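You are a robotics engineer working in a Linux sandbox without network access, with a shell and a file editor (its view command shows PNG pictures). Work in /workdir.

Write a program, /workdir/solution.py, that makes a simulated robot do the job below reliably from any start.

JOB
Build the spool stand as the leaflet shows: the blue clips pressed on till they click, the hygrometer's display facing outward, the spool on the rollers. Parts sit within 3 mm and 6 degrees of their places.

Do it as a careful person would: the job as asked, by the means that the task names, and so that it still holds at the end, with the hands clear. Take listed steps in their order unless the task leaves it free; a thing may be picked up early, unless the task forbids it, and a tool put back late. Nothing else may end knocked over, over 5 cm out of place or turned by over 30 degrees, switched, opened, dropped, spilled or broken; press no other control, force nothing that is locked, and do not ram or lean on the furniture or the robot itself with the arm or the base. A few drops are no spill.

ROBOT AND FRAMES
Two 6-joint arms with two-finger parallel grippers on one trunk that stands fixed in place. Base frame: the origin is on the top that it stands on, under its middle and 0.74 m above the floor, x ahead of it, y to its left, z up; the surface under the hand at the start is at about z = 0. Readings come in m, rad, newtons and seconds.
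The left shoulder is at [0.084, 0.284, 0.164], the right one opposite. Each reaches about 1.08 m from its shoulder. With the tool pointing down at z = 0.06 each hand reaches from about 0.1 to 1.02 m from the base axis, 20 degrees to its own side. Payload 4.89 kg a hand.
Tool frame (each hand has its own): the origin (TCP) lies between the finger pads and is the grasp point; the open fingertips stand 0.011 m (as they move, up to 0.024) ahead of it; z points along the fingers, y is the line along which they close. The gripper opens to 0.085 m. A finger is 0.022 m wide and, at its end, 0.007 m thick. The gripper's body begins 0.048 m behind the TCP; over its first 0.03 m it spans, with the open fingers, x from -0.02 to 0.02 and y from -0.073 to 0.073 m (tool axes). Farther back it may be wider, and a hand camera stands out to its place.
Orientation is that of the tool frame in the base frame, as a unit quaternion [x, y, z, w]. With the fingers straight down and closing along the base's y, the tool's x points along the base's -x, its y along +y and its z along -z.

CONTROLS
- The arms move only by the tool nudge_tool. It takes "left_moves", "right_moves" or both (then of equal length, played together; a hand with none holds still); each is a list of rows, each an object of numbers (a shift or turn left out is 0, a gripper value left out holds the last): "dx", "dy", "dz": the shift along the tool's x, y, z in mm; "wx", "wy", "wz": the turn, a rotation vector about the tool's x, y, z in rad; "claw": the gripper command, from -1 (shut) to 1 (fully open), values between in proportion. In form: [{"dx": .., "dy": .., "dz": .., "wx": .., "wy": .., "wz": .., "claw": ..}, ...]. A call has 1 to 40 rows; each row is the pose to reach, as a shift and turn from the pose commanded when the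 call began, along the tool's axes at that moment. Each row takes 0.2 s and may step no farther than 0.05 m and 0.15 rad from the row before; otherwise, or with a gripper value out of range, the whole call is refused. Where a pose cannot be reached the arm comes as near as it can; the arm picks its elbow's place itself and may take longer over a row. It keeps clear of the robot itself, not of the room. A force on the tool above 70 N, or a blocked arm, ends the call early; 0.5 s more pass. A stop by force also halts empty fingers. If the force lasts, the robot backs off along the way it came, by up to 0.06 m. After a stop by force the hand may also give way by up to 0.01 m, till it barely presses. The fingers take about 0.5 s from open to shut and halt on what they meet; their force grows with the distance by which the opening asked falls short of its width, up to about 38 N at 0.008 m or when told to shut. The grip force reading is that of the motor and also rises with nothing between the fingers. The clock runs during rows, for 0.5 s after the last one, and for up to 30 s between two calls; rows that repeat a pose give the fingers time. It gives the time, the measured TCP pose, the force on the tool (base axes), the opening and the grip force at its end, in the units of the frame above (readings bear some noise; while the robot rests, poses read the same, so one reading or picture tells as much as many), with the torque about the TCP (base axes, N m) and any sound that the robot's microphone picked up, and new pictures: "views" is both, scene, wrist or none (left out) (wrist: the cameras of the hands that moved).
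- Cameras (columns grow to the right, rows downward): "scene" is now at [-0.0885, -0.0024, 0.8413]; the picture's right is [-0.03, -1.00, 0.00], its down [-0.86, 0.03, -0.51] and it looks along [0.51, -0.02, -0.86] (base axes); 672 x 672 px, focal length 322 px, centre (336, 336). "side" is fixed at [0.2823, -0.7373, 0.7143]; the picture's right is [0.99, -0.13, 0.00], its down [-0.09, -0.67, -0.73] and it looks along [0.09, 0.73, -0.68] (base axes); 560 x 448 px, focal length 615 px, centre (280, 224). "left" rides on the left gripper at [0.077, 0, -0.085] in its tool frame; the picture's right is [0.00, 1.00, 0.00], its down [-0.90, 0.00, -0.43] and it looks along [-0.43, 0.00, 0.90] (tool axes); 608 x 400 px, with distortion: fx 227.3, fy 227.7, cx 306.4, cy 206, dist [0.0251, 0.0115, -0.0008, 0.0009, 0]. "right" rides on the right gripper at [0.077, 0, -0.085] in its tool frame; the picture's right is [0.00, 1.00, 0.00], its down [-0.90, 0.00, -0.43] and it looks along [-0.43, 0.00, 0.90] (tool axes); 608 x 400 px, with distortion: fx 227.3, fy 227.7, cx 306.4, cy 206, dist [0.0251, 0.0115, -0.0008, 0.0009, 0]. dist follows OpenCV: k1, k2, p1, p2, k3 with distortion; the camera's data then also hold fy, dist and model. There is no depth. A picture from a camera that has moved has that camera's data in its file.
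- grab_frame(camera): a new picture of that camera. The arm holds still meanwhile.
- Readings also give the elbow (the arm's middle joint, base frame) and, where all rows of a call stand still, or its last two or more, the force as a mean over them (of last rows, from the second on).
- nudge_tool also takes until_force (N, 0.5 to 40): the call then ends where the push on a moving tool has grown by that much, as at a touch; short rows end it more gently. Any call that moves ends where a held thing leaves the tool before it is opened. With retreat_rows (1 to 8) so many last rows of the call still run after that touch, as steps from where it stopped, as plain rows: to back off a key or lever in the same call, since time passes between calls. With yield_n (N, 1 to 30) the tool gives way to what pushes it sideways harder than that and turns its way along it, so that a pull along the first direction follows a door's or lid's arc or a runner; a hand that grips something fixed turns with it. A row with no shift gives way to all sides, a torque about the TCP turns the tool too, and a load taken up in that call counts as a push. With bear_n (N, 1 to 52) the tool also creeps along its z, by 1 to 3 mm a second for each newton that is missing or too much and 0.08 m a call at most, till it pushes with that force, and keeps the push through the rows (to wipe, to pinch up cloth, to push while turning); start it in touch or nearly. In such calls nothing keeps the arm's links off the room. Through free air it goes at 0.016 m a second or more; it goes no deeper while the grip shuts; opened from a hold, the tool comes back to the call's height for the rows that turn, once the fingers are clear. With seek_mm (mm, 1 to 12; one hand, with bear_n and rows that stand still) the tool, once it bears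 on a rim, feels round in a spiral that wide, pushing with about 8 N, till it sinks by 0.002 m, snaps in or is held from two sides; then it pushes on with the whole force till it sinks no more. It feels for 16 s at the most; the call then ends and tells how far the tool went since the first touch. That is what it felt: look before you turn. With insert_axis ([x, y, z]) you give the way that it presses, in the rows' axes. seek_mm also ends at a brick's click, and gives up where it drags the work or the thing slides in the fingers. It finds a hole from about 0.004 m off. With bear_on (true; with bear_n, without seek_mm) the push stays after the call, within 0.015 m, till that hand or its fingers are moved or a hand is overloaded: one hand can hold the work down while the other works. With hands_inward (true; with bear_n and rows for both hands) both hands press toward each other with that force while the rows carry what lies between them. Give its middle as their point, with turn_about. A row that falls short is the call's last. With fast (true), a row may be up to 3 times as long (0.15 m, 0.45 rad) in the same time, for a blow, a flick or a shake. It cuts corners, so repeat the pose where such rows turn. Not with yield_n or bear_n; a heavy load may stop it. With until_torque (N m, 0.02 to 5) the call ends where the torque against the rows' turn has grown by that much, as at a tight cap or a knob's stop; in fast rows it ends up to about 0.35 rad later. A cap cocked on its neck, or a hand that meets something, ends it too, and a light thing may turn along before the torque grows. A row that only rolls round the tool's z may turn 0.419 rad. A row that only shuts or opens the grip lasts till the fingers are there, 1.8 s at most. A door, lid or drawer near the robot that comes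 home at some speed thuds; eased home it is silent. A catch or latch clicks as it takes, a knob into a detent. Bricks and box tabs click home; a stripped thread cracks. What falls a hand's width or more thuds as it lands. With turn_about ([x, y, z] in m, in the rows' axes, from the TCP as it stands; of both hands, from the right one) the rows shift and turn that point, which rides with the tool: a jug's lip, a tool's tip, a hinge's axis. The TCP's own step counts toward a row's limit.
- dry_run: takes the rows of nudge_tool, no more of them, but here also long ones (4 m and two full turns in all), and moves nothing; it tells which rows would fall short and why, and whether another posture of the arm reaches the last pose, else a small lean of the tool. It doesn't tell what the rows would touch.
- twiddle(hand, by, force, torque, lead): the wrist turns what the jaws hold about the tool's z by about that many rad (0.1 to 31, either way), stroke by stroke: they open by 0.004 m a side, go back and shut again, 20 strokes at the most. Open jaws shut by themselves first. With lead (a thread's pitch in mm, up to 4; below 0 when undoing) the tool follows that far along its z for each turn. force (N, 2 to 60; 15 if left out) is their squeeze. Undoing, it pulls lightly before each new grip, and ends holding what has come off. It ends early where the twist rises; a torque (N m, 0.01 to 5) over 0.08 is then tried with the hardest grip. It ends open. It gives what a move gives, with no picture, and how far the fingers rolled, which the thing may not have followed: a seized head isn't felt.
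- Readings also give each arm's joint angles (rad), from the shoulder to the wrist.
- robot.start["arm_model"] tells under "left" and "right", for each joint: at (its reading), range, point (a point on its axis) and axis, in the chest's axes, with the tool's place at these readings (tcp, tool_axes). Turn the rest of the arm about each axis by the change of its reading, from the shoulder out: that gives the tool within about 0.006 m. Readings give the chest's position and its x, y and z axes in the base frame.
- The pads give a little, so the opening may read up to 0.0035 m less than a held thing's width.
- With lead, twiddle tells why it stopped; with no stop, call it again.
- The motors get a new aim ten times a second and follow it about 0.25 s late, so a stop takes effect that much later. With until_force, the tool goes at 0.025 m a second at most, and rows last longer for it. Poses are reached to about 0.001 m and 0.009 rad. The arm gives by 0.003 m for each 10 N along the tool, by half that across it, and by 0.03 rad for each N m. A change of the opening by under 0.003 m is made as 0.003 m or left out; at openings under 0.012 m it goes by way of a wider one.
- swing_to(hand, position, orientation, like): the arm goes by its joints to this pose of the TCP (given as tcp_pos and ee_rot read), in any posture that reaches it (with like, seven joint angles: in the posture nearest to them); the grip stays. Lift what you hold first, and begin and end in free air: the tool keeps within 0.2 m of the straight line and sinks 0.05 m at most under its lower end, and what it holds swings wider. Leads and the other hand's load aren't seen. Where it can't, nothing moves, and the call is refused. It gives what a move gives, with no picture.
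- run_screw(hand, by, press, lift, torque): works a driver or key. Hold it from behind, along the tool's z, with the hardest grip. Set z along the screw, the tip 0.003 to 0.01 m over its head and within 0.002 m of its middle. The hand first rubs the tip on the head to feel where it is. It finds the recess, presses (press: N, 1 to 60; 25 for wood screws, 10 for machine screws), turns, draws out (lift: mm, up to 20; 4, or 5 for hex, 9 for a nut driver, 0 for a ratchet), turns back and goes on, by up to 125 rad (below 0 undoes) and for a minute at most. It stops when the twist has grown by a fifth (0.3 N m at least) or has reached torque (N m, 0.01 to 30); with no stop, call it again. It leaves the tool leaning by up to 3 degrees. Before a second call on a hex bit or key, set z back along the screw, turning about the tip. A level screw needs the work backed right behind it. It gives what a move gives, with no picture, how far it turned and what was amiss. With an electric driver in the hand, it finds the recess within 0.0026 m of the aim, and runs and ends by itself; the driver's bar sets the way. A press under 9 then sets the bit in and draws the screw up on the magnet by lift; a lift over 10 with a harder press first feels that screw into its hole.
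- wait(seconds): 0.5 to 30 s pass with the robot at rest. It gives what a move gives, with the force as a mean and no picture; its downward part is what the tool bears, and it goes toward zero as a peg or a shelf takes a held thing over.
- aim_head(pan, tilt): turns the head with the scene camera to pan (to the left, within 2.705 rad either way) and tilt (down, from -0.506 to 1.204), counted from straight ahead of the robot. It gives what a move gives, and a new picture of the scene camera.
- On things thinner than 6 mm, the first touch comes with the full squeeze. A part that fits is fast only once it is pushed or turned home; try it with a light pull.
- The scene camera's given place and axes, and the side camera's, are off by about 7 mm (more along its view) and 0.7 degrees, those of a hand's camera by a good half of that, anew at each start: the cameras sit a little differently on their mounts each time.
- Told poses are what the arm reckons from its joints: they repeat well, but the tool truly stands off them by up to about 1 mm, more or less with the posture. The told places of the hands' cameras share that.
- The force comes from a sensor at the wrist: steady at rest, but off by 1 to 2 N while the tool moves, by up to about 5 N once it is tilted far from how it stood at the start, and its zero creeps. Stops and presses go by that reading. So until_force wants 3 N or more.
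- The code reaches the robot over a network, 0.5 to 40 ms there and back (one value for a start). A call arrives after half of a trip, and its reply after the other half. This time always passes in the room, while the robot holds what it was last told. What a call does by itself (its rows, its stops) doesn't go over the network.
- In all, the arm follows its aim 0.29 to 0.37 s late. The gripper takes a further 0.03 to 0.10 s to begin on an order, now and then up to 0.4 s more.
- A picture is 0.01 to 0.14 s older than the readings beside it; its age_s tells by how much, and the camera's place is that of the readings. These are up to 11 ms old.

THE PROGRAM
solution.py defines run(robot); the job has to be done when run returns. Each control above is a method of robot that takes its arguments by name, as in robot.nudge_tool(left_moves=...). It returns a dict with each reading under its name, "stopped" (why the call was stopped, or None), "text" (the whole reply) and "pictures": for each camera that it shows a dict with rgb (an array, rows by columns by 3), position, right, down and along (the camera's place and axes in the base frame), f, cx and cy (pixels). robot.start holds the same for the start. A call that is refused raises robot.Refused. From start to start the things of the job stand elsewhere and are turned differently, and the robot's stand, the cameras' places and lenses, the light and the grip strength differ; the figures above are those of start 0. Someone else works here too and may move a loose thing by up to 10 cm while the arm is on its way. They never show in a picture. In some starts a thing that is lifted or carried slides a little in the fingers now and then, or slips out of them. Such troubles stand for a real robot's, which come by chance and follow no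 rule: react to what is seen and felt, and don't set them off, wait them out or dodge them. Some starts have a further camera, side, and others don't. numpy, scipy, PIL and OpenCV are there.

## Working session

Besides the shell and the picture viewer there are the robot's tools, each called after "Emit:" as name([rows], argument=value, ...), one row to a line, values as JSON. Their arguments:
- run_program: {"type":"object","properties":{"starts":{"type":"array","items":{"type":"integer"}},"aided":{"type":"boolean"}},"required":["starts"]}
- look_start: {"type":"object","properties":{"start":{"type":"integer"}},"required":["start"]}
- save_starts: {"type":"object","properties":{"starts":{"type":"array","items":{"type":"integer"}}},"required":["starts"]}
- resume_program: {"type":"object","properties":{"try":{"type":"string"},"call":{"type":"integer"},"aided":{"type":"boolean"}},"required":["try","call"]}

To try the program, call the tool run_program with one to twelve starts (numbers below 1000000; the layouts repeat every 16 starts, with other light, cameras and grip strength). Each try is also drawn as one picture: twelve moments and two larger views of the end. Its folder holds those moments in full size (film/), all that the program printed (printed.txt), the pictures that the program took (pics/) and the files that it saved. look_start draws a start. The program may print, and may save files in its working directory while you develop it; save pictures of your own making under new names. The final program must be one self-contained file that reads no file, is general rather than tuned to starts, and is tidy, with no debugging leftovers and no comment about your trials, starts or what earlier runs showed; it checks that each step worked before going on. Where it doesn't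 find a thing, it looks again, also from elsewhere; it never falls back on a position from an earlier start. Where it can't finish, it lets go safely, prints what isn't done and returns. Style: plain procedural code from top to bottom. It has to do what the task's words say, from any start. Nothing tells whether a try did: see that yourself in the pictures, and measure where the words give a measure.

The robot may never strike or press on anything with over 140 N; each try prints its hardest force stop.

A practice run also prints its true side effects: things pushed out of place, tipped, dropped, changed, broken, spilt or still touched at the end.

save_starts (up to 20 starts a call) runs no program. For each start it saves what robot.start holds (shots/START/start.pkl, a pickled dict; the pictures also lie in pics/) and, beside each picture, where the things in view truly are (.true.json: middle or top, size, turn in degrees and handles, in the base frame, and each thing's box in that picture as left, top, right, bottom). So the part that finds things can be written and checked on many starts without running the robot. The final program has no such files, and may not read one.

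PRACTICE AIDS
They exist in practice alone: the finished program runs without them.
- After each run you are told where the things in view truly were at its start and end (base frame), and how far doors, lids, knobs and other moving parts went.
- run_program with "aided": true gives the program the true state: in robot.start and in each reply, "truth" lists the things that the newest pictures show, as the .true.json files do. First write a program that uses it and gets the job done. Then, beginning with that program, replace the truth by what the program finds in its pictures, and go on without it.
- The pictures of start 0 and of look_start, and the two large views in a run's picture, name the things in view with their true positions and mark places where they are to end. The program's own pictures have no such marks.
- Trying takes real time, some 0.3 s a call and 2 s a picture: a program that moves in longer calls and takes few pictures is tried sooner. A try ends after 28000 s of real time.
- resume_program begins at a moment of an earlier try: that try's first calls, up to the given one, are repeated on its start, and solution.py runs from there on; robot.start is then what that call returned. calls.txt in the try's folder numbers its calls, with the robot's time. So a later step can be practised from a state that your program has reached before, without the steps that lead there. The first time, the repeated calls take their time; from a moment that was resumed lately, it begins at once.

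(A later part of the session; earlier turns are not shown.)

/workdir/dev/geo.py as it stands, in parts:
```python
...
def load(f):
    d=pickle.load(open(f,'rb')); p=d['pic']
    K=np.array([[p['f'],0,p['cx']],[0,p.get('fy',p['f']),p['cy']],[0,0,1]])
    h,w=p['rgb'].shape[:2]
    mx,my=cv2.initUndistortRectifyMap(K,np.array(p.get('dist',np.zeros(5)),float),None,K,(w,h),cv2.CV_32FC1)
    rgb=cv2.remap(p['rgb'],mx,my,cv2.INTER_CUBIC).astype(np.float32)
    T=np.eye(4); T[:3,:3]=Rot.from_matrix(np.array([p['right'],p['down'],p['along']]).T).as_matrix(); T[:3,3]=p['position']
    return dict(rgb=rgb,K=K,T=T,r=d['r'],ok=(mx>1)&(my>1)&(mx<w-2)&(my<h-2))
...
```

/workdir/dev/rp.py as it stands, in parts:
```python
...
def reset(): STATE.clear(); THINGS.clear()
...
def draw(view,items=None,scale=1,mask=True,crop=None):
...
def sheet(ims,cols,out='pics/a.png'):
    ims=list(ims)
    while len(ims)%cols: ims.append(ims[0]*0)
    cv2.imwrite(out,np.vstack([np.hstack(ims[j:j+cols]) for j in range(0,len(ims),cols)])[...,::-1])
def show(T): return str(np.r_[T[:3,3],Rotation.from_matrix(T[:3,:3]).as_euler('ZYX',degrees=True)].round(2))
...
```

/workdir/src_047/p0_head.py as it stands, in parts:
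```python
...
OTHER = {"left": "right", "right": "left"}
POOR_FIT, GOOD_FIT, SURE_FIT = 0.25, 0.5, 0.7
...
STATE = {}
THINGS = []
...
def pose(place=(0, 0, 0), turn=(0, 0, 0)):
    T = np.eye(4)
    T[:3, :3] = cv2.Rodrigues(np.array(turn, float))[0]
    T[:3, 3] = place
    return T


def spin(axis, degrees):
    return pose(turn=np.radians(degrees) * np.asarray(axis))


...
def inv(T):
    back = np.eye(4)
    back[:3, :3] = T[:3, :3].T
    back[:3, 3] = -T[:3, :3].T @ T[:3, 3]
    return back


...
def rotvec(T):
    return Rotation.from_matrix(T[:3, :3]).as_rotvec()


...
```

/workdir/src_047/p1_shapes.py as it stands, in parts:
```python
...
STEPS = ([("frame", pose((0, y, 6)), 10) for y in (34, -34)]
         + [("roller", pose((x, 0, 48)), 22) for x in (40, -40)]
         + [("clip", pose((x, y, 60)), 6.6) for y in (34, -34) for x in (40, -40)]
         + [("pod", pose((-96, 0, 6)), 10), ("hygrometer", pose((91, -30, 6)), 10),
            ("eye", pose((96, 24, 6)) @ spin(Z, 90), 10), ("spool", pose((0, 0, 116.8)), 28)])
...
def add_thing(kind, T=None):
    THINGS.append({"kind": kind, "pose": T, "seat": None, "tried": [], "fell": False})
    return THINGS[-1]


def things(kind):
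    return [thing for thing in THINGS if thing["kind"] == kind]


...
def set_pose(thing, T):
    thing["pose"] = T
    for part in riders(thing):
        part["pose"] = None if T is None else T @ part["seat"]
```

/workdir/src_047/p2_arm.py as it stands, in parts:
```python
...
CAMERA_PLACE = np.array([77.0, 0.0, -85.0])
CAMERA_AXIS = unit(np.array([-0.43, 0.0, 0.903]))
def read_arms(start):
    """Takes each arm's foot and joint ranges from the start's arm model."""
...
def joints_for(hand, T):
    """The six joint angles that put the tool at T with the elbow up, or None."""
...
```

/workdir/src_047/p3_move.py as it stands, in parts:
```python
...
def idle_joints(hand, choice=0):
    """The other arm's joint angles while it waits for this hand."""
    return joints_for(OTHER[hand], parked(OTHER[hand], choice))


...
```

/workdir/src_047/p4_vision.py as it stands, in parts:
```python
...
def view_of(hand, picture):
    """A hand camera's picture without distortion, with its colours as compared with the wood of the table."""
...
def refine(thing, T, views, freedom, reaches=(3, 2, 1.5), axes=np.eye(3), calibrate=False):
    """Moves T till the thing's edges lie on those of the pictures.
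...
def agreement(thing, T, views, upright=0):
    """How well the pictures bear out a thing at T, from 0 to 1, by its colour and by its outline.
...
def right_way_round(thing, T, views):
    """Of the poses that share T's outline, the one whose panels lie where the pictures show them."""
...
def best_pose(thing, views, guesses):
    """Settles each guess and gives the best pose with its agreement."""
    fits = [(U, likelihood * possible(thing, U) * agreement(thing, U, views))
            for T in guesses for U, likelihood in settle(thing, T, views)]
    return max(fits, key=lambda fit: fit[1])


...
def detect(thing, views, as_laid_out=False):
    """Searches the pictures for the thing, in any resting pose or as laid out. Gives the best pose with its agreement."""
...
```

View /workdir/runs/047_start87/film.png

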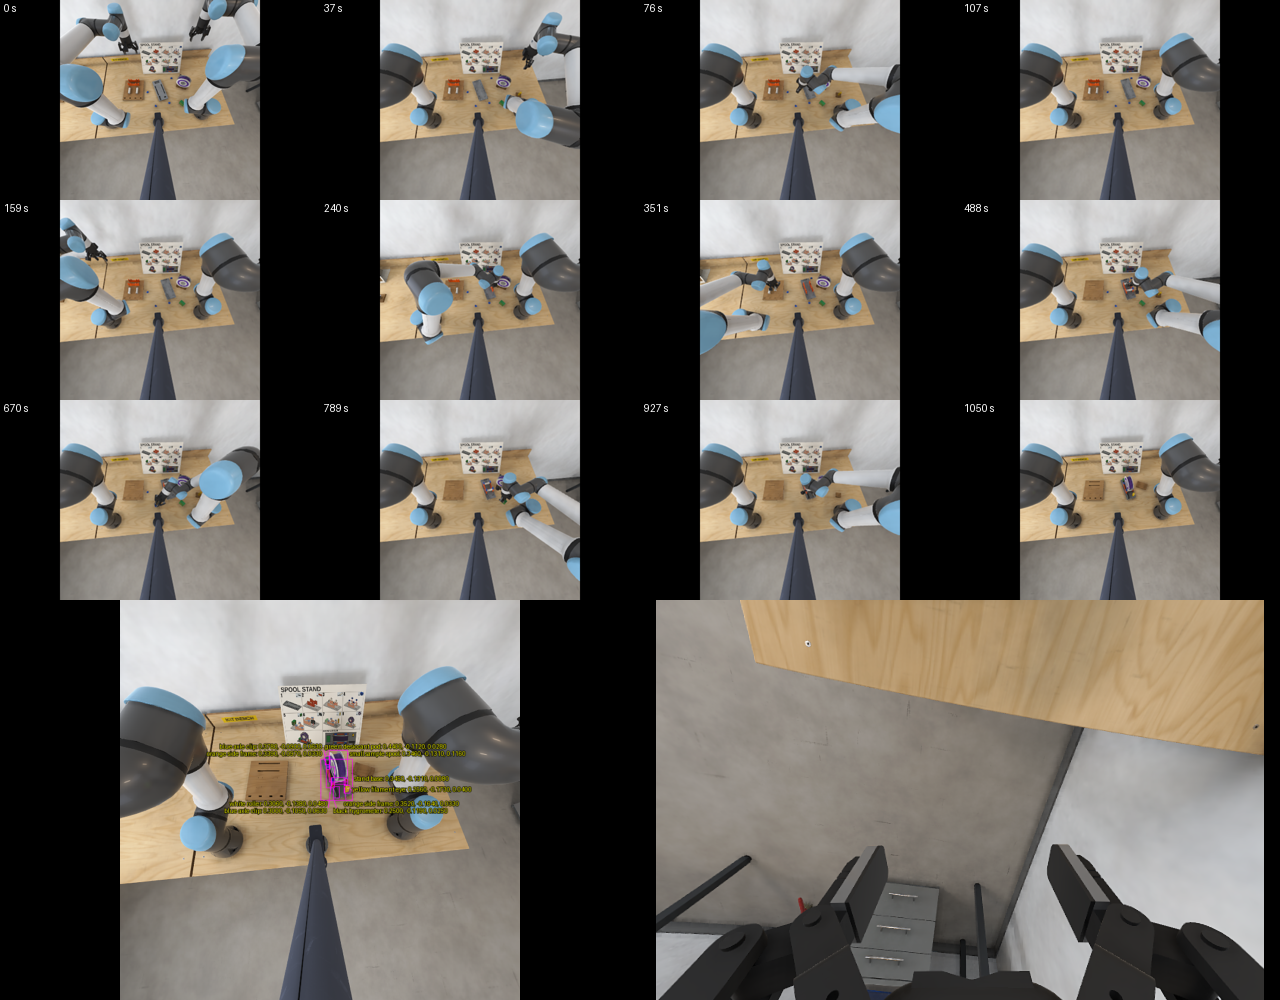

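Emit:
run_program(starts=[94,95,96,109,110,111,112,125])

```text
start 94: the program ran to its end; ended at 1029 s after 545 calls; force stops 0; side effects: none; picture: runs/048_start94/film.png
truly, at the start (base frame, m): stand base middle [0.373, -0.072, 0.008], turned -106.0 degrees; orange side frame middle [0.358, 0.222, 0.033], turned -94.0 degrees; white roller middle [0.29, 0.266, 0.026], turned -94.0 degrees; orange side frame middle [0.404, 0.219, 0.033], turned -94.0 degrees; white roller middle [0.285, 0.186, 0.026], turned -94.0 degrees; green desiccant pod middle [0.238, -0.159, 0.022], turned 101.0 degrees; black hygrometer middle [0.34, -0.49, 0.019], turned 158.0 degrees; yellow filament eye middle [0.207, -0.349, 0.04], turned -102.0 degrees; small sample spool middle [0.454, -0.32, 0.084], turned -69.0 degrees; blue axle clip middle [0.152, -0.069, 0.006], turned 30.0 degrees; blue axle clip middle [0.327, 0.384, 0.006], turned -129.0 degrees; blue axle clip middle [0.211, 0.038, 0.006], turned 11.0 degrees; blue axle clip middle [0.16, -0.136, 0.006], turned -21.0 degrees; leaflet middle [0.64, -0.013, 0.133], turned -97.0 degrees; spool rest middle [0.453, -0.318, 0.01], turned -69.0 degrees; parts board middle [0.306, 0.225, 0.009], turned -94.0 degrees
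truly, at the end (base frame, m): stand base middle [0.373, -0.073, 0.008], turned -106.0 degrees; orange side frame middle [0.34, -0.063, 0.033], turned -106.0 degrees; white roller middle [0.384, -0.034, 0.048], turned -106.0 degrees; orange side frame middle [0.406, -0.082, 0.033], turned -106.0 degrees; white roller middle [0.362, -0.112, 0.048], turned -106.0 degrees; green desiccant pod middle [0.401, 0.019, 0.028], turned 74.0 degrees; black hygrometer middle [0.319, -0.151, 0.025], turned -106.0 degrees; yellow filament eye middle [0.369, -0.171, 0.04], turned -106.0 degrees; small sample spool middle [0.374, -0.073, 0.116], turned -106.0 degrees; blue axle clip middle [0.417, -0.044, 0.063], turned 74.0 degrees; blue axle clip middle [0.329, -0.102, 0.063], turned 74.0 degrees; blue axle clip middle [0.395, -0.121, 0.063], turned 73.0 degrees; blue axle clip middle [0.352, -0.025, 0.063], turned 74.0 degrees
The spool stand is built.

start 95: the program ran to its end; ended at 1051 s after 575 calls; force stops 0; side effects: none; picture: runs/048_start95/film.png
truly, at the start (base frame, m): stand base middle [0.401, -0.032, 0.008], turned -126.0 degrees; orange side frame middle [0.426, 0.313, 0.033], turned -82.0 degrees; white roller middle [0.351, 0.341, 0.026], turned -82.0 degrees; orange side frame middle [0.472, 0.32, 0.033], turned -82.0 degrees; white roller middle [0.363, 0.262, 0.026], turned -82.0 degrees; green desiccant pod middle [0.189, -0.123, 0.022], turned -120.0 degrees; black hygrometer middle [0.222, -0.066, 0.019], turned -14.0 degrees; yellow filament eye middle [0.235, -0.362, 0.04], turned -94.0 degrees; small sample spool middle [0.404, -0.278, 0.084], turned -91.0 degrees; blue axle clip middle [0.395, 0.125, 0.006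], turned -60.0 degrees; blue axle clip middle [0.225, 0.126, 0.006], turned 71.0 degrees; blue axle clip middle [0.258, 0.044, 0.006], turned -18.0 degrees; leaflet middle [0.641, 0.01, 0.133], turned -87.0 degrees; spool rest middle [0.404, -0.276, 0.01], turned -91.0 degrees; parts board middle [0.375, 0.305, 0.009], turned -82.0 degrees
truly, at the end (base frame, m): stand base middle [0.401, -0.032, 0.008], turned -126.0 degrees; orange side frame middle [0.429, -0.052, 0.033], turned -126.0 degrees; white roller middle [0.426, 0.0, 0.048], turned -126.0 degrees; orange side frame middle [0.374, -0.012, 0.033], turned -126.0 degrees; white roller middle [0.378, -0.065, 0.048], turned 54.0 degrees; green desiccant pod middle [0.457, 0.046, 0.028], turned -126.0 degrees; black hygrometer middle [0.323, -0.087, 0.025], turned -126.0 degrees; yellow filament eye middle [0.364, -0.123, 0.04], turned 54.0 degrees; small sample spool middle [0.401, -0.032, 0.116], turned -126.0 degrees; blue axle clip middle [0.452, -0.019, 0.063], turned -126.0 degrees; blue axle clip middle [0.397, 0.021, 0.063], turned 54.0 degrees; blue axle clip middle [0.35, -0.044, 0.063], turned 54.0 degrees; blue axle clip middle [0.405, -0.084, 0.063], turned -126.0 degrees
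Trying again: the roller is not where it was
The spool stand is built.

start 96: the program ran to its end; ended at 957 s after 516 calls; force stops 0; side effects: none; picture: runs/048_start96/film.png
truly, at the start (base frame, m): stand base middle [0.436, -0.057, 0.008], turned 91.0 degrees; orange side frame middle [0.417, 0.205, 0.033], turned -90.0 degrees; white roller middle [0.347, 0.244, 0.026], turned -90.0 degrees; orange side frame middle [0.463, 0.205, 0.033], turned -90.0 degrees; white roller middle [0.347, 0.164, 0.026], turned -90.0 degrees; green desiccant pod middle [0.288, -0.234, 0.022], turned -89.0 degrees; black hygrometer middle [0.484, -0.22, 0.019], turned -113.0 degrees; yellow filament eye middle [0.194, -0.305, 0.04], turned -119.0 degrees; small sample spool middle [0.432, -0.335, 0.084], turned -93.0 degrees; blue axle clip middle [0.298, 0.396, 0.006], turned 85.0 degrees; blue axle clip middle [0.398, 0.372, 0.006], turned -22.0 degrees; blue axle clip middle [0.261, -0.024, 0.006], turned 116.0 degrees; blue axle clip middle [0.526, 0.273, 0.006], turned -144.0 degrees; leaflet middle [0.645, 0.013, 0.133], turned -88.0 degrees; spool rest middle [0.432, -0.333, 0.01], turned -93.0 degrees
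truly, at the end (base frame, m): stand base middle [0.436, -0.057, 0.008], turned 91.0 degrees; orange side frame middle [0.402, -0.057, 0.033], turned -89.0 degrees; white roller middle [0.438, -0.097, 0.048], turned -89.0 degrees; orange side frame middle [0.47, -0.056, 0.033], turned -89.0 degrees; white roller middle [0.436, -0.016, 0.048], turned -89.0 degrees; green desiccant pod middle [0.438, -0.153, 0.028], turned -89.0 degrees; black hygrometer middle [0.464, 0.035, 0.025], turned 92.0 degrees; yellow filament eye middle [0.41, 0.039, 0.04], turned -88.0 degrees; small sample spool middle [0.436, -0.057, 0.116], turned -89.0 degrees; blue axle clip middle [0.471, -0.096, 0.063], turned 91.0 degrees; blue axle clip middle [0.469, -0.016, 0.063], turned 91.0 degrees; blue axle clip middle [0.401, -0.017, 0.063], turned 92.0 degrees; blue axle clip middle [0.403, -0.097, 0.063], turned 91.0 degrees
Trying again: the frame left the fingers
The spool stand is built.

start 109: the program ran to its end; ended at 1292 s after 780 calls; force stops 0; side effects: none; picture: runs/048_start109/film.png
truly, at the start (base frame, m): stand base middle [0.336, -0.035, 0.008], turned -9.0 degrees; orange side frame middle [0.417, 0.205, 0.033], turned -90.0 degrees; white roller middle [0.347, 0.244, 0.026], turned -90.0 degrees; orange side frame middle [0.463, 0.205, 0.033], turned -90.0 degrees; white roller middle [0.347, 0.164, 0.026], turned -90.0 degrees; green desiccant pod middle [0.27, -0.21, 0.022], turned 50.0 degrees; black hygrometer middle [0.131, -0.174, 0.019], turned 66.0 degrees; yellow filament eye middle [0.29, -0.432, 0.04], turned -64.0 degrees; small sample spool middle [0.457, -0.287, 0.084], turned -107.0 degrees; blue axle clip middle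 [0.326, 0.386, 0.006], turned -161.0 degrees; blue axle clip middle [0.16, 0.04, 0.006], turned -174.0 degrees; blue axle clip middle [0.259, 0.381, 0.006], turned 158.0 degrees; blue axle clip middle [0.338, -0.215, 0.006], turned -97.0 degrees; leaflet middle [0.642, -0.165, 0.133], turned -85.0 degrees; parts board middle [0.365, 0.205, 0.009], turned -90.0 degrees; spool rest middle [0.458, -0.285, 0.01], turned -107.0 degrees
truly, at the end (base frame, m): stand base middle [0.336, -0.035, 0.008], turned -9.0 degrees; orange side frame middle [0.417, 0.205, 0.033], turned -90.0 degrees; white roller middle [0.347, 0.244, 0.026], turned -90.0 degrees; orange side frame middle [0.463, 0.205, 0.033], turned -90.0 degrees; white roller middle [0.347, 0.164, 0.026], turned -90.0 degrees; green desiccant pod middle [0.27, -0.21, 0.022], turned 50.0 degrees; black hygrometer middle [0.131, -0.174, 0.019], turned 66.0 degrees; yellow filament eye middle [0.29, -0.432, 0.04], turned -64.0 degrees; small sample spool middle [0.457, -0.287, 0.084], turned -107.0 degrees; blue axle clip middle [0.326, 0.386, 0.006], turned -161.0 degrees; blue axle clip middle [0.16, 0.04, 0.006], turned -174.0 degrees; blue axle clip middle [0.259, 0.381, 0.006], turned 158.0 degrees; blue axle clip middle [0.338, -0.215, 0.006], turned -97.0 degrees; spare part rest middle [0.34, 0.97, 0.011], turned -90.0 degrees
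Looking again: could not find: hygrometer
Looking again: could not find: spool
Looking again: could not find: spool
Not done: frame, frame, roller, roller, clip, clip, clip, clip, pod, hygrometer, eye, spool

start 110: the program ran to its end; ended at 1150 s after 581 calls; force stops 0; side effects: none; picture: runs/048_start110/film.png
truly, at the start (base frame, m): stand base middle [0.373, -0.072, 0.008], turned -106.0 degrees; orange side frame middle [0.358, 0.222, 0.033], turned -94.0 degrees; white roller middle [0.29, 0.266, 0.026], turned -94.0 degrees; orange side frame middle [0.404, 0.219, 0.033], turned -94.0 degrees; white roller middle [0.285, 0.186, 0.026], turned -94.0 degrees; green desiccant pod middle [0.238, -0.159, 0.022], turned 101.0 degrees; black hygrometer middle [0.34, -0.49, 0.019], turned 158.0 degrees; yellow filament eye middle [0.207, -0.349, 0.04], turned -102.0 degrees; small sample spool middle [0.454, -0.32, 0.084], turned -69.0 degrees; blue axle clip middle [0.152, -0.069, 0.006], turned 30.0 degrees; blue axle clip middle [0.327, 0.384, 0.006], turned -129.0 degrees; blue axle clip middle [0.211, 0.038, 0.006], turned 11.0 degrees; blue axle clip middle [0.16, -0.136, 0.006], turned -21.0 degrees; leaflet middle [0.64, -0.013, 0.133], turned -97.0 degrees; spool rest middle [0.453, -0.318, 0.01], turned -69.0 degrees; guide rest middle [0.207, -0.349, 0.007], turned -102.0 degrees
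truly, at the end (base frame, m): stand base middle [0.373, -0.072, 0.008], turned -106.0 degrees; orange side frame middle [0.341, -0.063, 0.033], turned -106.0 degrees; white roller middle [0.385, -0.034, 0.048], turned -106.0 degrees; orange side frame middle [0.406, -0.082, 0.033], turned -106.0 degrees; white roller middle [0.362, -0.111, 0.048], turned -106.0 degrees; green desiccant pod middle [0.4, 0.02, 0.028], turned 74.0 degrees; black hygrometer middle [0.319, -0.151, 0.025], turned -106.0 degrees; yellow filament eye middle [0.369, -0.171, 0.04], turned -106.0 degrees; small sample spool middle [0.373, -0.072, 0.116], turned -106.0 degrees; blue axle clip middle [0.417, -0.043, 0.063], turned 74.0 degrees; blue axle clip middle [0.33, -0.101, 0.063], turned 74.0 degrees; blue axle clip middle [0.395, -0.12, 0.063], turned 73.0 degrees; blue axle clip middle [0.352, -0.024, 0.063], turned 74.0 degrees
The spool stand is built.

start 111: the program ran to its end; ended at 1308 s after 679 calls; force stops 0; side effects: none; picture: runs/048_start111/film.png
truly, at the start (base frame, m): stand base middle [0.401, -0.032, 0.008], turned -126.0 degrees; orange side frame middle [0.426, 0.313, 0.033], turned -82.0 degrees; white roller middle [0.351, 0.341, 0.026], turned -82.0 degrees; orange side frame middle [0.472, 0.32, 0.033], turned -82.0 degrees; white roller middle [0.363, 0.262, 0.026], turned -82.0 degrees; green desiccant pod middle [0.189, -0.123, 0.022], turned -120.0 degrees; black hygrometer middle [0.222, -0.066, 0.019], turned -14.0 degrees; yellow filament eye middle [0.235, -0.362, 0.04], turned -94.0 degrees; small sample spool middle [0.404, -0.278, 0.084], turned -91.0 degrees; blue axle clip middle [0.395, 0.125, 0.006],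 turned -60.0 degrees; blue axle clip middle [0.195, 0.434, 0.006], turned -102.0 degrees; blue axle clip middle [0.225, 0.126, 0.006], turned 71.0 degrees; blue axle clip middle [0.258, 0.044, 0.006], turned -18.0 degrees; leaflet middle [0.641, 0.01, 0.133], turned -87.0 degrees; spool rest middle [0.404, -0.276, 0.01], turned -91.0 degrees; parts board middle [0.375, 0.305, 0.009], turned -82.0 degrees
truly, at the end (base frame, m): stand base middle [0.4, -0.031, 0.008], turned -126.0 degrees; orange side frame middle [0.428, -0.051, 0.033], turned -126.0 degrees; white roller middle [0.424, 0.002, 0.048], turned -126.0 degrees; orange side frame middle [0.373, -0.011, 0.033], turned -126.0 degrees; white roller middle [0.377, -0.064, 0.048], turned 54.0 degrees; green desiccant pod middle [0.457, 0.047, 0.028], turned -126.0 degrees; black hygrometer middle [0.323, -0.087, 0.025], turned -126.0 degrees; yellow filament eye middle [0.363, -0.123, 0.04], turned 54.0 degrees; small sample spool middle [0.4, -0.031, 0.116], turned -126.0 degrees; blue axle clip middle [0.452, -0.018, 0.063], turned -126.0 degrees; blue axle clip middle [0.396, 0.021, 0.063], turned 54.0 degrees; blue axle clip middle [0.349, -0.043, 0.063], turned 54.0 degrees; blue axle clip middle [0.405, -0.083, 0.063], turned 54.0 degrees
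Trying again: the roller left the fingers
Trying again: the fingers did not close squarely on the roller
Trying again: the fingers did not close squarely on the roller
The spool stand is built.

start 112: the program ran to its end; ended at 1012 s after 534 calls; force stops 0; side effects: none; picture: runs/048_start112/film.png
truly, at the start (base frame, m): stand base middle [0.436, -0.057, 0.008], turned 91.0 degrees; orange side frame middle [0.417, 0.205, 0.033], turned -90.0 degrees; white roller middle [0.347, 0.244, 0.026], turned -90.0 degrees; orange side frame middle [0.463, 0.205, 0.033], turned -90.0 degrees; white roller middle [0.347, 0.164, 0.026], turned -90.0 degrees; green desiccant pod middle [0.288, -0.234, 0.022], turned -89.0 degrees; black hygrometer middle [0.484, -0.22, 0.019], turned -113.0 degrees; yellow filament eye middle [0.194, -0.305, 0.04], turned -119.0 degrees; small sample spool middle [0.432, -0.335, 0.084], turned -93.0 degrees; blue axle clip middle [0.298, 0.396, 0.006], turned 85.0 degrees; blue axle clip middle [0.398, 0.372, 0.006], turned -22.0 degrees; blue axle clip middle [0.261, -0.024, 0.006], turned 116.0 degrees; blue axle clip middle [0.526, 0.273, 0.006], turned -144.0 degrees; leaflet middle [0.645, 0.013, 0.133], turned -88.0 degrees; spool rest middle [0.432, -0.333, 0.01], turned -93.0 degrees
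truly, at the end (base frame, m): stand base middle [0.436, -0.059, 0.008], turned 91.0 degrees; orange side frame middle [0.402, -0.059, 0.033], turned -89.0 degrees; white roller middle [0.438, -0.099, 0.048], turned -89.0 degrees; orange side frame middle [0.47, -0.058, 0.033], turned -89.0 degrees; white roller middle [0.436, -0.018, 0.048], turned -89.0 degrees; green desiccant pod middle [0.438, -0.154, 0.028], turned -89.0 degrees; black hygrometer middle [0.465, 0.033, 0.025], turned 91.0 degrees; yellow filament eye middle [0.41, 0.037, 0.04], turned -89.0 degrees; small sample spool middle [0.437, -0.058, 0.116], turned -89.0 degrees; blue axle clip middle [0.471, -0.098, 0.063], turned 91.0 degrees; blue axle clip middle [0.47, -0.018, 0.063], turned 91.0 degrees; blue axle clip middle [0.402, -0.019, 0.063], turned 91.0 degrees; blue axle clip middle [0.403, -0.099, 0.063], turned 91.0 degrees; spare part rest middle [0.34, 0.97, 0.011], turned -90.0 degrees
The spool stand is built.

start 125: the program ran to its end; ended at 1060 s after 563 calls; force stops 0; side effects: none; picture: runs/048_start125/film.png
truly, at the start (base frame, m): stand base middle [0.336, -0.035, 0.008], turned -9.0 degrees; orange side frame middle [0.417, 0.205, 0.033], turned -90.0 degrees; white roller middle [0.347, 0.244, 0.026], turned -90.0 degrees; orange side frame middle [0.463, 0.205, 0.033], turned -90.0 degrees; white roller middle [0.347, 0.164, 0.026], turned -90.0 degrees; green desiccant pod middle [0.27, -0.21, 0.022], turned 50.0 degrees; black hygrometer middle [0.131, -0.174, 0.019], turned 66.0 degrees; yellow filament eye middle [0.29, -0.432, 0.04], turned -64.0 degrees; small sample spool middle [0.457, -0.287, 0.084], turned -107.0 degrees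; blue axle clip middle [0.326, 0.386, 0.006], turned -161.0 degrees; blue axle clip middle [0.16, 0.04, 0.006], turned -174.0 degrees; blue axle clip middle [0.259, 0.381, 0.006], turned 158.0 degrees; blue axle clip middle [0.338, -0.215, 0.006], turned -97.0 degrees; leaflet middle [0.642, -0.165, 0.133], turned -85.0 degrees; spool rest middle [0.458, -0.285, 0.01], turned -107.0 degrees; parts board middle [0.365, 0.205, 0.009], turned -90.0 degrees
truly, at the end (base frame, m): stand base middle [0.337, -0.035, 0.008], turned -9.0 degrees; orange side frame middle [0.342, -0.001, 0.033], turned 171.0 degrees; white roller middle [0.297, -0.029, 0.048], turned 171.0 degrees; orange side frame middle [0.331, -0.069, 0.033], turned 171.0 degrees; white roller middle [0.377, -0.041, 0.048], turned 171.0 degrees; green desiccant pod middle [0.242, -0.02, 0.028], turned -9.0 degrees; black hygrometer middle [0.422, -0.079, 0.025], turned -9.0 degrees; yellow filament eye middle [0.435, -0.026, 0.04], turned -9.0 degrees; small sample spool middle [0.337, -0.035, 0.116], turned -9.0 degrees; blue axle clip middle [0.292, -0.062, 0.063], turned -9.0 degrees; blue axle clip middle [0.303, 0.005, 0.063], turned 171.0 degrees; blue axle clip middle [0.371, -0.075, 0.063], turned -9.0 degrees; blue axle clip middle [0.382, -0.008, 0.063], turned 171.0 degrees
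Trying again: the clip left the fingers
The spool stand is built.
```

```bash
cd /workdir && ls runs/048_start109/pics | wc -l; ls runs/048_start109/pics | grep png | head -40 | tr '\n' ' '; cat dev/rp.py | head -60
```

```text
404
000_left.png 000_right.png 000_scene.png 000_side.png 006_left.png 010_left.png 015_left.png 018_left.png 023_left.png 031_right.png 034_right.png 039_right.png 042_right.png 048_right.png 052_right.png 055_right.png 059_right.png 062_right.png 065_right.png 069_right.png 079_left.png 082_left.png 086_left.png 089_left.png 092_left.png 096_left.png 101_left.png 105_left.png 110_left.png 119_right.png 122_right.png 125_right.png 131_right.png 135_right.png 139_right.png 147_left.png 150_left.png 154_left.png 157_left.png 164_right.png import pickle,glob,sys,time,os,json
os.chdir("/workdir"); sys.path.insert(0,"/workdir")
for f in sorted(glob.glob('src/p*.py')): exec(compile(open(f).read(),f,'exec'))
np.set_printoptions(precision=2,suppress=True,linewidth=200)
def load_log(n):
    d=n if os.path.isdir(str(n)) else glob.glob(f'runs/{int(n):03d}_*')[0]
    return pickle.load(open(d+'/log.pkl','rb'))
def fat(r):
    r=dict(r); r['pictures']={k:{a:(cv2.imdecode(b,1) if a=='rgb' else b) for a,b in p.items()} for k,p in r.get('pictures',{}).items()}; return r
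def reset(): STATE.clear(); THINGS.clear()
def all_views(L,upto=999):
    read_arms(L[0][2]); V=[]
    for i,(name,kw,r) in enumerate(L[1:],1):
        if 'left_tcp_pos' in r: note(r)
        if name=='grab_frame' and kw['camera'] in HANDS and len(V)<upto:
            V.append(view_of(kw['camera'],fat(r)['pictures'][kw['camera']])); V[-1]['call']=i; V[-1]['truth']=r.get('truth')
    return V
def draw(view,items=None,scale=1,mask=True,crop=None):
    im=view['rgb'].copy()
    if mask: im[~view['free']]=im[~view['free']]*0.5+[100,0,100]
    o=np.zeros(2); size=(int(608*scale),int(400*scale))
    if crop is not None: size=(crop[1],crop[1]); o=pixels(view,crop[0])-crop[1]/2/scale
    im=cv2.warpAffine(im,np.array([[scale,0,-o[0]*scale],[0,scale,-o[1]*scale]]),size,flags=cv2.INTER_CUBIC).clip(0,255).astype(np.uint8)
    for th,T in (items if items is not None else [(t,t['pose']) for t in others()]):
        if KINDS[th['kind']]['colour'] is None: P=apply(T,KINDS[th['kind']]['edges'][::3,0])
        else: P=find_edges(view,th,T,2)[0]
        for u in pixels(view,P): cv2.circle(im,tuple(((u-o)*scale).round().clip(-9,9999).astype(int)),0 if scale<2 else 1,(0,255,0) if th['kind']!='pod' else (255,0,0),-1)
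    return im[::-1,::-1]
def sheet(ims,cols,out='pics/a.png'):
    ims=list(ims)
    while len(ims)%cols: ims.append(ims[0]*0)
    cv2.imwrite(out,np.vstack([np.hstack(ims[j:j+cols]) for j in range(0,len(ims),cols)])[...,::-1])
def show(T): return str(np.r_[T[:3,3],Rotation.from_matrix(T[:3,:3]).as_euler('ZYX',degrees=True)].round(2))
def restore(L,i):
    """state as it was at picture call i; gives the view"""
    d=L[i][2]['dev']; import copy; d=copy.deepcopy(d)
    if ('foot','left') not in STATE: read_arms(L[0][2] if 'arm_model' in L[0][2] else pickle.load(open('shots/0/start.pkl','rb')))
    STATE.update(d['state']); THINGS[:]=d['things']; [t.setdefault('fell',False) for t in THINGS]; [t.update(seat=[x[1] for x in STEPS if np.allclose(x[1],t['seat'],atol=2)][0]) for t in THINGS if t['seat'] is not None]; h=L[i][1]['camera']
    v=view_of(h,fat(L[i][2])['pictures'][h]); v['call']=i; v['truth']=L[i][2].get('truth'); v['caller']=d['caller']; return v
def pics(L): return [i for i,e in enumerate(L) if e[0]=='grab_frame' and 'dev' in e[2]]
def zoom(v,th,T,scale=5,size=300): return np.ascontiguousarray(draw(v,[(th,T)],scale,False,(middle_of(th['kind'],T),size)))
```

```bash
cd /workdir && python3 - <<'E'
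import cv2,glob,numpy as np,json
f=sorted(glob.glob('runs/048_start109/pics/*_right.png'))
print([x.split('/')[-1][:3] for x in f])
ims=[]
for x in f[1:6]+f[12:16]:
    im=cv2.imread(x)[::-1,::-1].copy(); cv2.putText(im,x.split('/')[-1],(5,20),0,0.6,(0,255,0),2); ims.append(cv2.resize(im,(456,300),interpolation=cv2.INTER_AREA))
cv2.imwrite('pics/a.png',np.vstack([np.hstack(ims[i:i+3]) for i in (0,3,6)]))
print(open(f[1].replace('.png','.json')).read())
E
```

```text
['000', '031', '034', '039', '042', '048', '052', '055', '059', '062', '065', '069', '119', '122', '125', '131', '135', '139', '164', '167', '172', '175', '180', '183', '186', '218', '221', '226', '229', '234', '238', '241', '244', '275', '278', '283', '286', '291', '295', '298', '301', '331', '334', '338', '341', '345', '372', '375', '380', '383', '387', '390', '393', '396', '420', '423', '427', '430', '434', '438', '441', '470', '473', '477', '480', '485', '488', '493', '496', '524', '527', '531', '534', '539', '542', '545', '548', '575', '578', '582', '585', '590', '616', '619', '623', '627', '631', '634', '637', '640', '664', '667', '671', '674', '677', '681', '684', '713', '716', '720', '723', '728', '731', '735', '738', '766', '769', '773', '776', '781', '784', '787', '791', '817', '820', '824', '827', '831']
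{"position": [0.3662, -0.4755, 0.3845], "right": [-0.9842, 0.1771, 0.0007], "down": [0.1604, 0.889, 0.429], "along": [0.0753, 0.4224, -0.9033], "f": 227.3, "cx": 306.4, "cy": 206.0, "fy": 227.7, "dist": [0.0251, 0.0115, -0.0008, 0.0009, 0], "model": "radial", "age_s": 0.035}
```

View /workdir/pics/a.png

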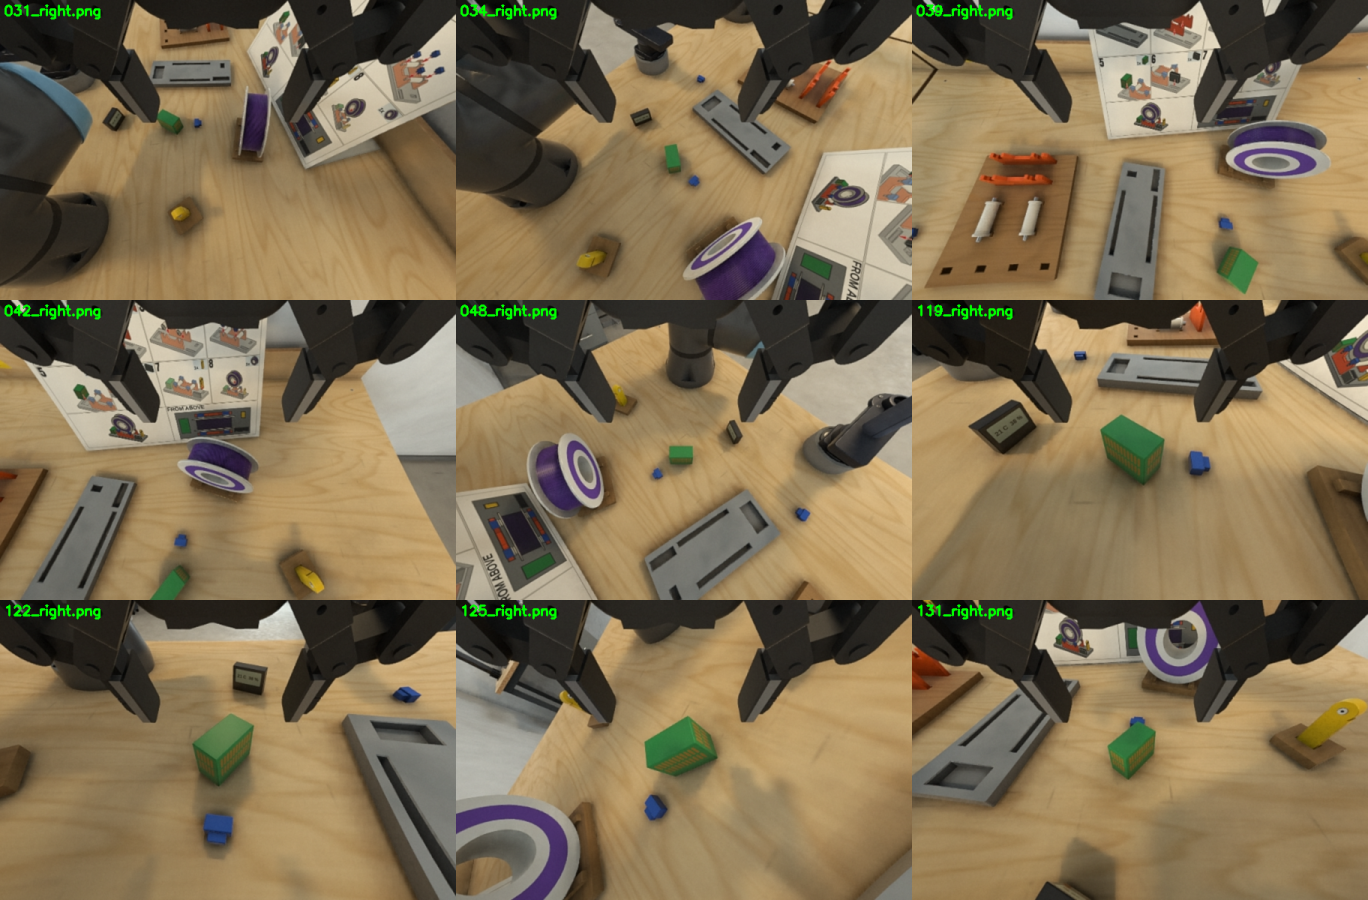

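```bash
cd /workdir && cat > dev/off.py <<'E'
# offline views from a clean run's pics folder
exec(open('/workdir/dev/rp.py').read())
def off_start():
    reset(); read_arms(pickle.load(open('shots/0/start.pkl','rb')))
def off_view(f):
    hand=f[:-4].split('_')[-1]; p=json.load(open(f[:-4]+'.json')); p['rgb']=cv2.imread(f)[...,::-1].copy()
    turn=Rotation.from_matrix(np.column_stack([p['right'],p['down'],p['along']])).as_rotvec()
    told=pose(1000*np.array(p['position']),turn)
    M=pose(CAMERA_PLACE); M[:3,:3]=np.column_stack([Y,np.cross(CAMERA_AXIS,Y),CAMERA_AXIS])
    T=pose(STATE['offset',hand])@told@inv(M)
    STATE['tool',hand]=T; q=joints_for(hand,T)
    if q is not None: STATE['joints',hand]=q
    STATE['joints',OTHER[hand]]=idle_joints(hand); STATE['gap',hand]=85
    v=view_of(hand,p); v['call']=int(os.path.basename(f)[:3]); return v
def off_files(d): return [f for f in sorted(glob.glob(d+'/pics/*.png')) if not os.path.basename(f).startswith('000')]
E
cat > /tmp/a.py <<'E'
exec(open('/workdir/dev/off.py').read())
off_start(); F=off_files('runs/048_start109')
print([os.path.basename(f)[:5] for f in F[:70]])
V=[off_view(f) for f in F[:10]]
print(STATE['wood','left'],STATE['wood','right'])
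for k in ('leaflet','spool','base'):
    th=add_thing(k); T,s=detect(th,V,True); print(k,show(T),s); set_pose(th,T)
base=things('base')[0]
for hand,fs in (('right',F[10:16]),('left',F[16:22])):
    views=[off_view(f) for f in fs]; print([ (v['hand'],v['call']) for v in views])
    first=hand=='right'
    T, freedom = base["pose"], (10, 10, 0.01, 0.01, 0.01, 5) if first else (0.5, 0.5, 0.01, 0.01, 0.01, 1)
    for reaches in ((12, 8, 5), (5, 3, 2), (2, 1.5, 1.5)):
        T = refine(base, right_way_round(base, T, views), views, freedom, reaches, calibrate=True)
    print([round(agreement(base,T,[v]),2) for v in views],STATE['mount',hand][:3,3],np.degrees(rotvec(STATE['mount',hand])),STATE['offset',hand],show(T))
    STATE['calibrated',hand]=True; set_pose(base,T)
for th in things('leaflet')+things('spool'):
    T,s=best_pose(th,V,[th['pose']]); set_pose(th,T); print(th['kind'],show(T),s)
for k,_,_ in STEPS[:-1]:
    th=add_thing(k); T,s=detect(th,V,True); print(k,T is not None and show(T),round(s,2)); set_pose(th,T if s>GOOD_FIT else None)
pickle.dump((STATE,THINGS,V),open('/tmp/s109.pkl','wb'))
E
time python3 /tmp/a.py
```

```text
['006_l', '010_l', '015_l', '018_l', '023_l', '031_r', '034_r', '039_r', '042_r', '048_r', '052_r', '055_r', '059_r', '062_r', '065_r', '069_r', '079_l', '082_l', '086_l', '089_l', '092_l', '096_l', '101_l', '105_l', '110_l', '119_r', '122_r', '125_r', '131_r', '135_r', '139_r', '147_l', '150_l', '154_l', '157_l', '164_r', '167_r', '172_r', '175_r', '180_r', '183_r', '186_r', '194_l', '198_l', '202_l', '205_l', '211_l', '218_r', '221_r', '226_r', '229_r', '234_r', '238_r', '241_r', '244_r', '252_l', '255_l', '259_l', '262_l', '268_l', '275_r', '278_r', '283_r', '286_r', '291_r', '295_r', '298_r', '301_r', '310_l', '313_l']
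[ 0.18 -0.33  4.86] [ 0.17 -0.36  4.76]
leaflet [ 640.15 -164.06   -0.      4.48    0.     -0.  ] 0.8059742059853202
spool [ 455.65 -292.42   79.47   72.94   -0.     -0.  ] 0.6260892416235453
base [340.15 -31.95   0.    -7.19  -0.     0.  ] 0.7558967266132864
[('right', 52), ('right', 55), ('right', 59), ('right', 62), ('right', 65), ('right', 69)]
[np.float64(0.88), np.float64(0.96), np.float64(0.77), np.float64(0.76), np.float64(0.94), np.float64(0.91)] [-1.74  1.07  1.73] [-0.66  0.58 -1.24] [ 0.1  -0.02  0.  ] [335.86 -31.05   0.    -8.1   -0.    -0.  ]
[('left', 79), ('left', 82), ('left', 86), ('left', 89), ('left', 92), ('left', 96)]
[np.float64(0.96), np.float64(0.96), np.float64(0.86), np.float64(0.9), np.float64(0.89), np.float64(0.94)] [ 0.9   2.1  -6.82] [-0.16 -0.19 -0.08] [-0.98  3.52  0.01] [335.97 -31.44   0.    -9.22  -0.    -0.  ]
leaflet [ 644.14 -161.16   -0.      5.53    0.     -0.  ] 0.5058018831807646
spool [ 457.67 -286.07   82.47   71.4     0.      0.  ] 0.4224569559661265
frame [417.11 208.33   5.1   89.81   0.    -0.  ] 0.68
frame [462.98 208.23   5.49 -89.97  -0.     0.  ] 0.64
roller [346.7  167.35  25.67  89.87   0.    -0.  ] 0.7
roller [346.69 247.48  25.82 -90.09   0.     0.  ] 0.83
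clip [257.24 382.96   5.75 157.11  -0.    90.  ] 0.84
clip [ 326.5   387.42    5.75 -161.96    0.     90.  ] 0.82
clip [ 343.43 -216.92    5.75  -93.16    0.     90.  ] 0.52
clip [153.63  44.77   5.75  29.44  -0.    90.  ] 0.45
pod [ 272.11 -211.79    0.     49.6    -0.      0.  ] 0.45
hygrometer [ 129.79 -179.48   -0.     74.22    0.      0.  ] 0.4
eye [ 291.38 -436.57    4.96 -158.2     0.      0.  ] 0.52
real	0m18.616s
user	0m18.388s
sys	0m0.375s
```

```bash
cd /workdir && cat > /tmp/b.py <<'E'
exec(open('/workdir/dev/off.py').read())
off_start(); F=off_files('runs/048_start109')
V=[off_view(f) for f in F[:10]]
for k in ('leaflet','spool','base'):
    th=add_thing(k); T,s=detect(th,V,True); set_pose(th,T)
base=things('base')[0]; hand='right'
views=[off_view(f) for f in F[10:16]]
for v in views:
    C=v['told']; print(C[:3,3].round(), 'along',C[:3,2], 'right',C[:3,0])
T0=base['pose']
def cal(T,seq):
    STATE['mount',hand],STATE['offset',hand]=np.eye(4),np.zeros(3)
    for reaches in seq:
        T = refine(base, right_way_round(base, T, views), views, (10, 10, 0.01, 0.01, 0.01, 5), reaches, calibrate=True)
        print([float(round(agreement(base,T,[v]),2)) for v in views],STATE['mount',hand][:3,3],np.degrees(rotvec(STATE['mount',hand])),STATE['offset',hand],show(T))
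    return T
T=cal(T0,((12, 8, 5), (5, 3, 2), (2, 1.5, 1.5)))
sheet([cv2.resize(np.ascontiguousarray(draw(v,[(base,T)],1.5,False)),(684,450),interpolation=cv2.INTER_AREA) for v in views],2)
print(); cal(T0,((12, 8, 5), (5, 3, 2), (3,3,3),(3,3,3),(3,3,2), (2, 1.5, 1.5)))
print(); cal(pose((336,-35,0))@spin(Z,-9),((12, 8, 5), (5, 3, 2), (2, 1.5, 1.5)))
print(); cal(pose((336,-35,0))@spin(Z,-9),((5, 3, 2), (2, 1.5, 1.5)))
E
time python3 /tmp/b.py
```

```text
[340. 116. 192.] along [ 0.   -0.64 -0.77] right [ 1. -0.  0.]
[162.  49. 192.] along [ 0.56 -0.32 -0.76] right [ 0.5   0.87 -0.  ]
[ 316. -165.  192.] along [ 0.32  0.55 -0.77] right [-0.87  0.5  -0.01]
[ 288. -121.  138.] along [ 0.32  0.56 -0.76] right [-0.87  0.5  -0.  ]
[188. -25. 138.] along [ 0.64 -0.   -0.76] right [ 0.  1. -0.]
[338.  51. 138.] along [ 0.32 -0.56 -0.77] right [ 0.87  0.5  -0.  ]
[0.98, 0.97, 0.84, 0.83, 0.94, 0.94] [-2.64  1.63  0.65] [-0.6   0.42 -0.75] [0.08 0.02 0.  ] [336.51 -32.81   0.    -8.53  -0.    -0.  ]
[0.94, 0.97, 0.78, 0.78, 0.94, 0.9] [-1.62  1.36  1.  ] [-0.62  0.39 -1.44] [ 0.09 -0.01  0.  ] [336.08 -31.6    0.    -8.03  -0.    -0.  ]
[0.88, 0.96, 0.77, 0.76, 0.94, 0.91] [-1.74  1.07  1.73] [-0.66  0.58 -1.24] [ 0.1  -0.02  0.  ] [335.86 -31.05   0.    -8.1   -0.    -0.  ]

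[0.98, 0.97, 0.84, 0.83, 0.94, 0.94] [-2.64  1.63  0.65] [-0.6   0.42 -0.75] [0.08 0.02 0.  ] [336.51 -32.81   0.    -8.53  -0.    -0.  ]
[0.94, 0.97, 0.78, 0.78, 0.94, 0.9] [-1.62  1.36  1.  ] [-0.62  0.39 -1.44] [ 0.09 -0.01  0.  ] [336.08 -31.6    0.    -8.03  -0.    -0.  ]
[0.94, 0.97, 0.77, 0.77, 0.94, 0.9] [-1.38  1.24  1.01] [-0.63  0.36 -1.49] [ 0.09 -0.01  0.  ] [336.04 -31.46   0.    -7.96  -0.    -0.01]
[0.94, 0.97, 0.77, 0.77, 0.94, 0.9] [-1.37  1.21  1.02] [-0.63  0.35 -1.49] [ 0.09 -0.01  0.  ] [336.06 -31.46   0.    -7.95  -0.    -0.01]
[0.92, 0.97, 0.77, 0.77, 0.94, 0.9] [-1.56  1.23  1.2 ] [-0.63  0.42 -1.41] [ 0.09 -0.01  0.  ] [336.   -31.42   0.    -8.02  -0.    -0.01]
[0.87, 0.96, 0.77, 0.76, 0.94, 0.91] [-1.78  1.08  1.72] [-0.65  0.61 -1.21] [ 0.1  -0.02  0.  ] [335.76 -30.98   0.    -8.12  -0.    -0.01]

[0.98, 0.97, 0.84, 0.83, 0.94, 0.94] [-2.63  1.67  0.67] [-0.59  0.42 -0.75] [-0.01 -0.05  0.  ] [336.43 -32.89  -0.    -8.54  -0.    -0.  ]
[0.94, 0.97, 0.78, 0.78, 0.94, 0.9] [-1.62  1.39  0.99] [-0.61  0.39 -1.44] [ 0.   -0.07  0.  ] [335.99 -31.67  -0.    -8.03  -0.    -0.  ]
[0.88, 0.96, 0.77, 0.76, 0.94, 0.91] [-1.7   1.08  1.72] [-0.66  0.57 -1.24] [ 0.01 -0.09  0.  ] [335.76 -31.11  -0.    -8.1   -0.    -0.  ]

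[0.94, 0.97, 0.79, 0.76, 0.94, 0.92] [-0.23  1.67  0.54] [-0.52  0.15 -1.24] [-0.01 -0.08  0.  ] [336.37 -31.44  -0.    -8.24   0.    -0.  ]
[0.93, 0.97, 0.78, 0.76, 0.94, 0.91] [-0.5   1.85  0.76] [-0.48  0.26 -1.29] [-0.01 -0.08  0.  ] [336.27 -31.28  -0.    -8.19  -0.    -0.  ]
real	0m5.355s
user	0m5.445s
sys	0m0.182s
```

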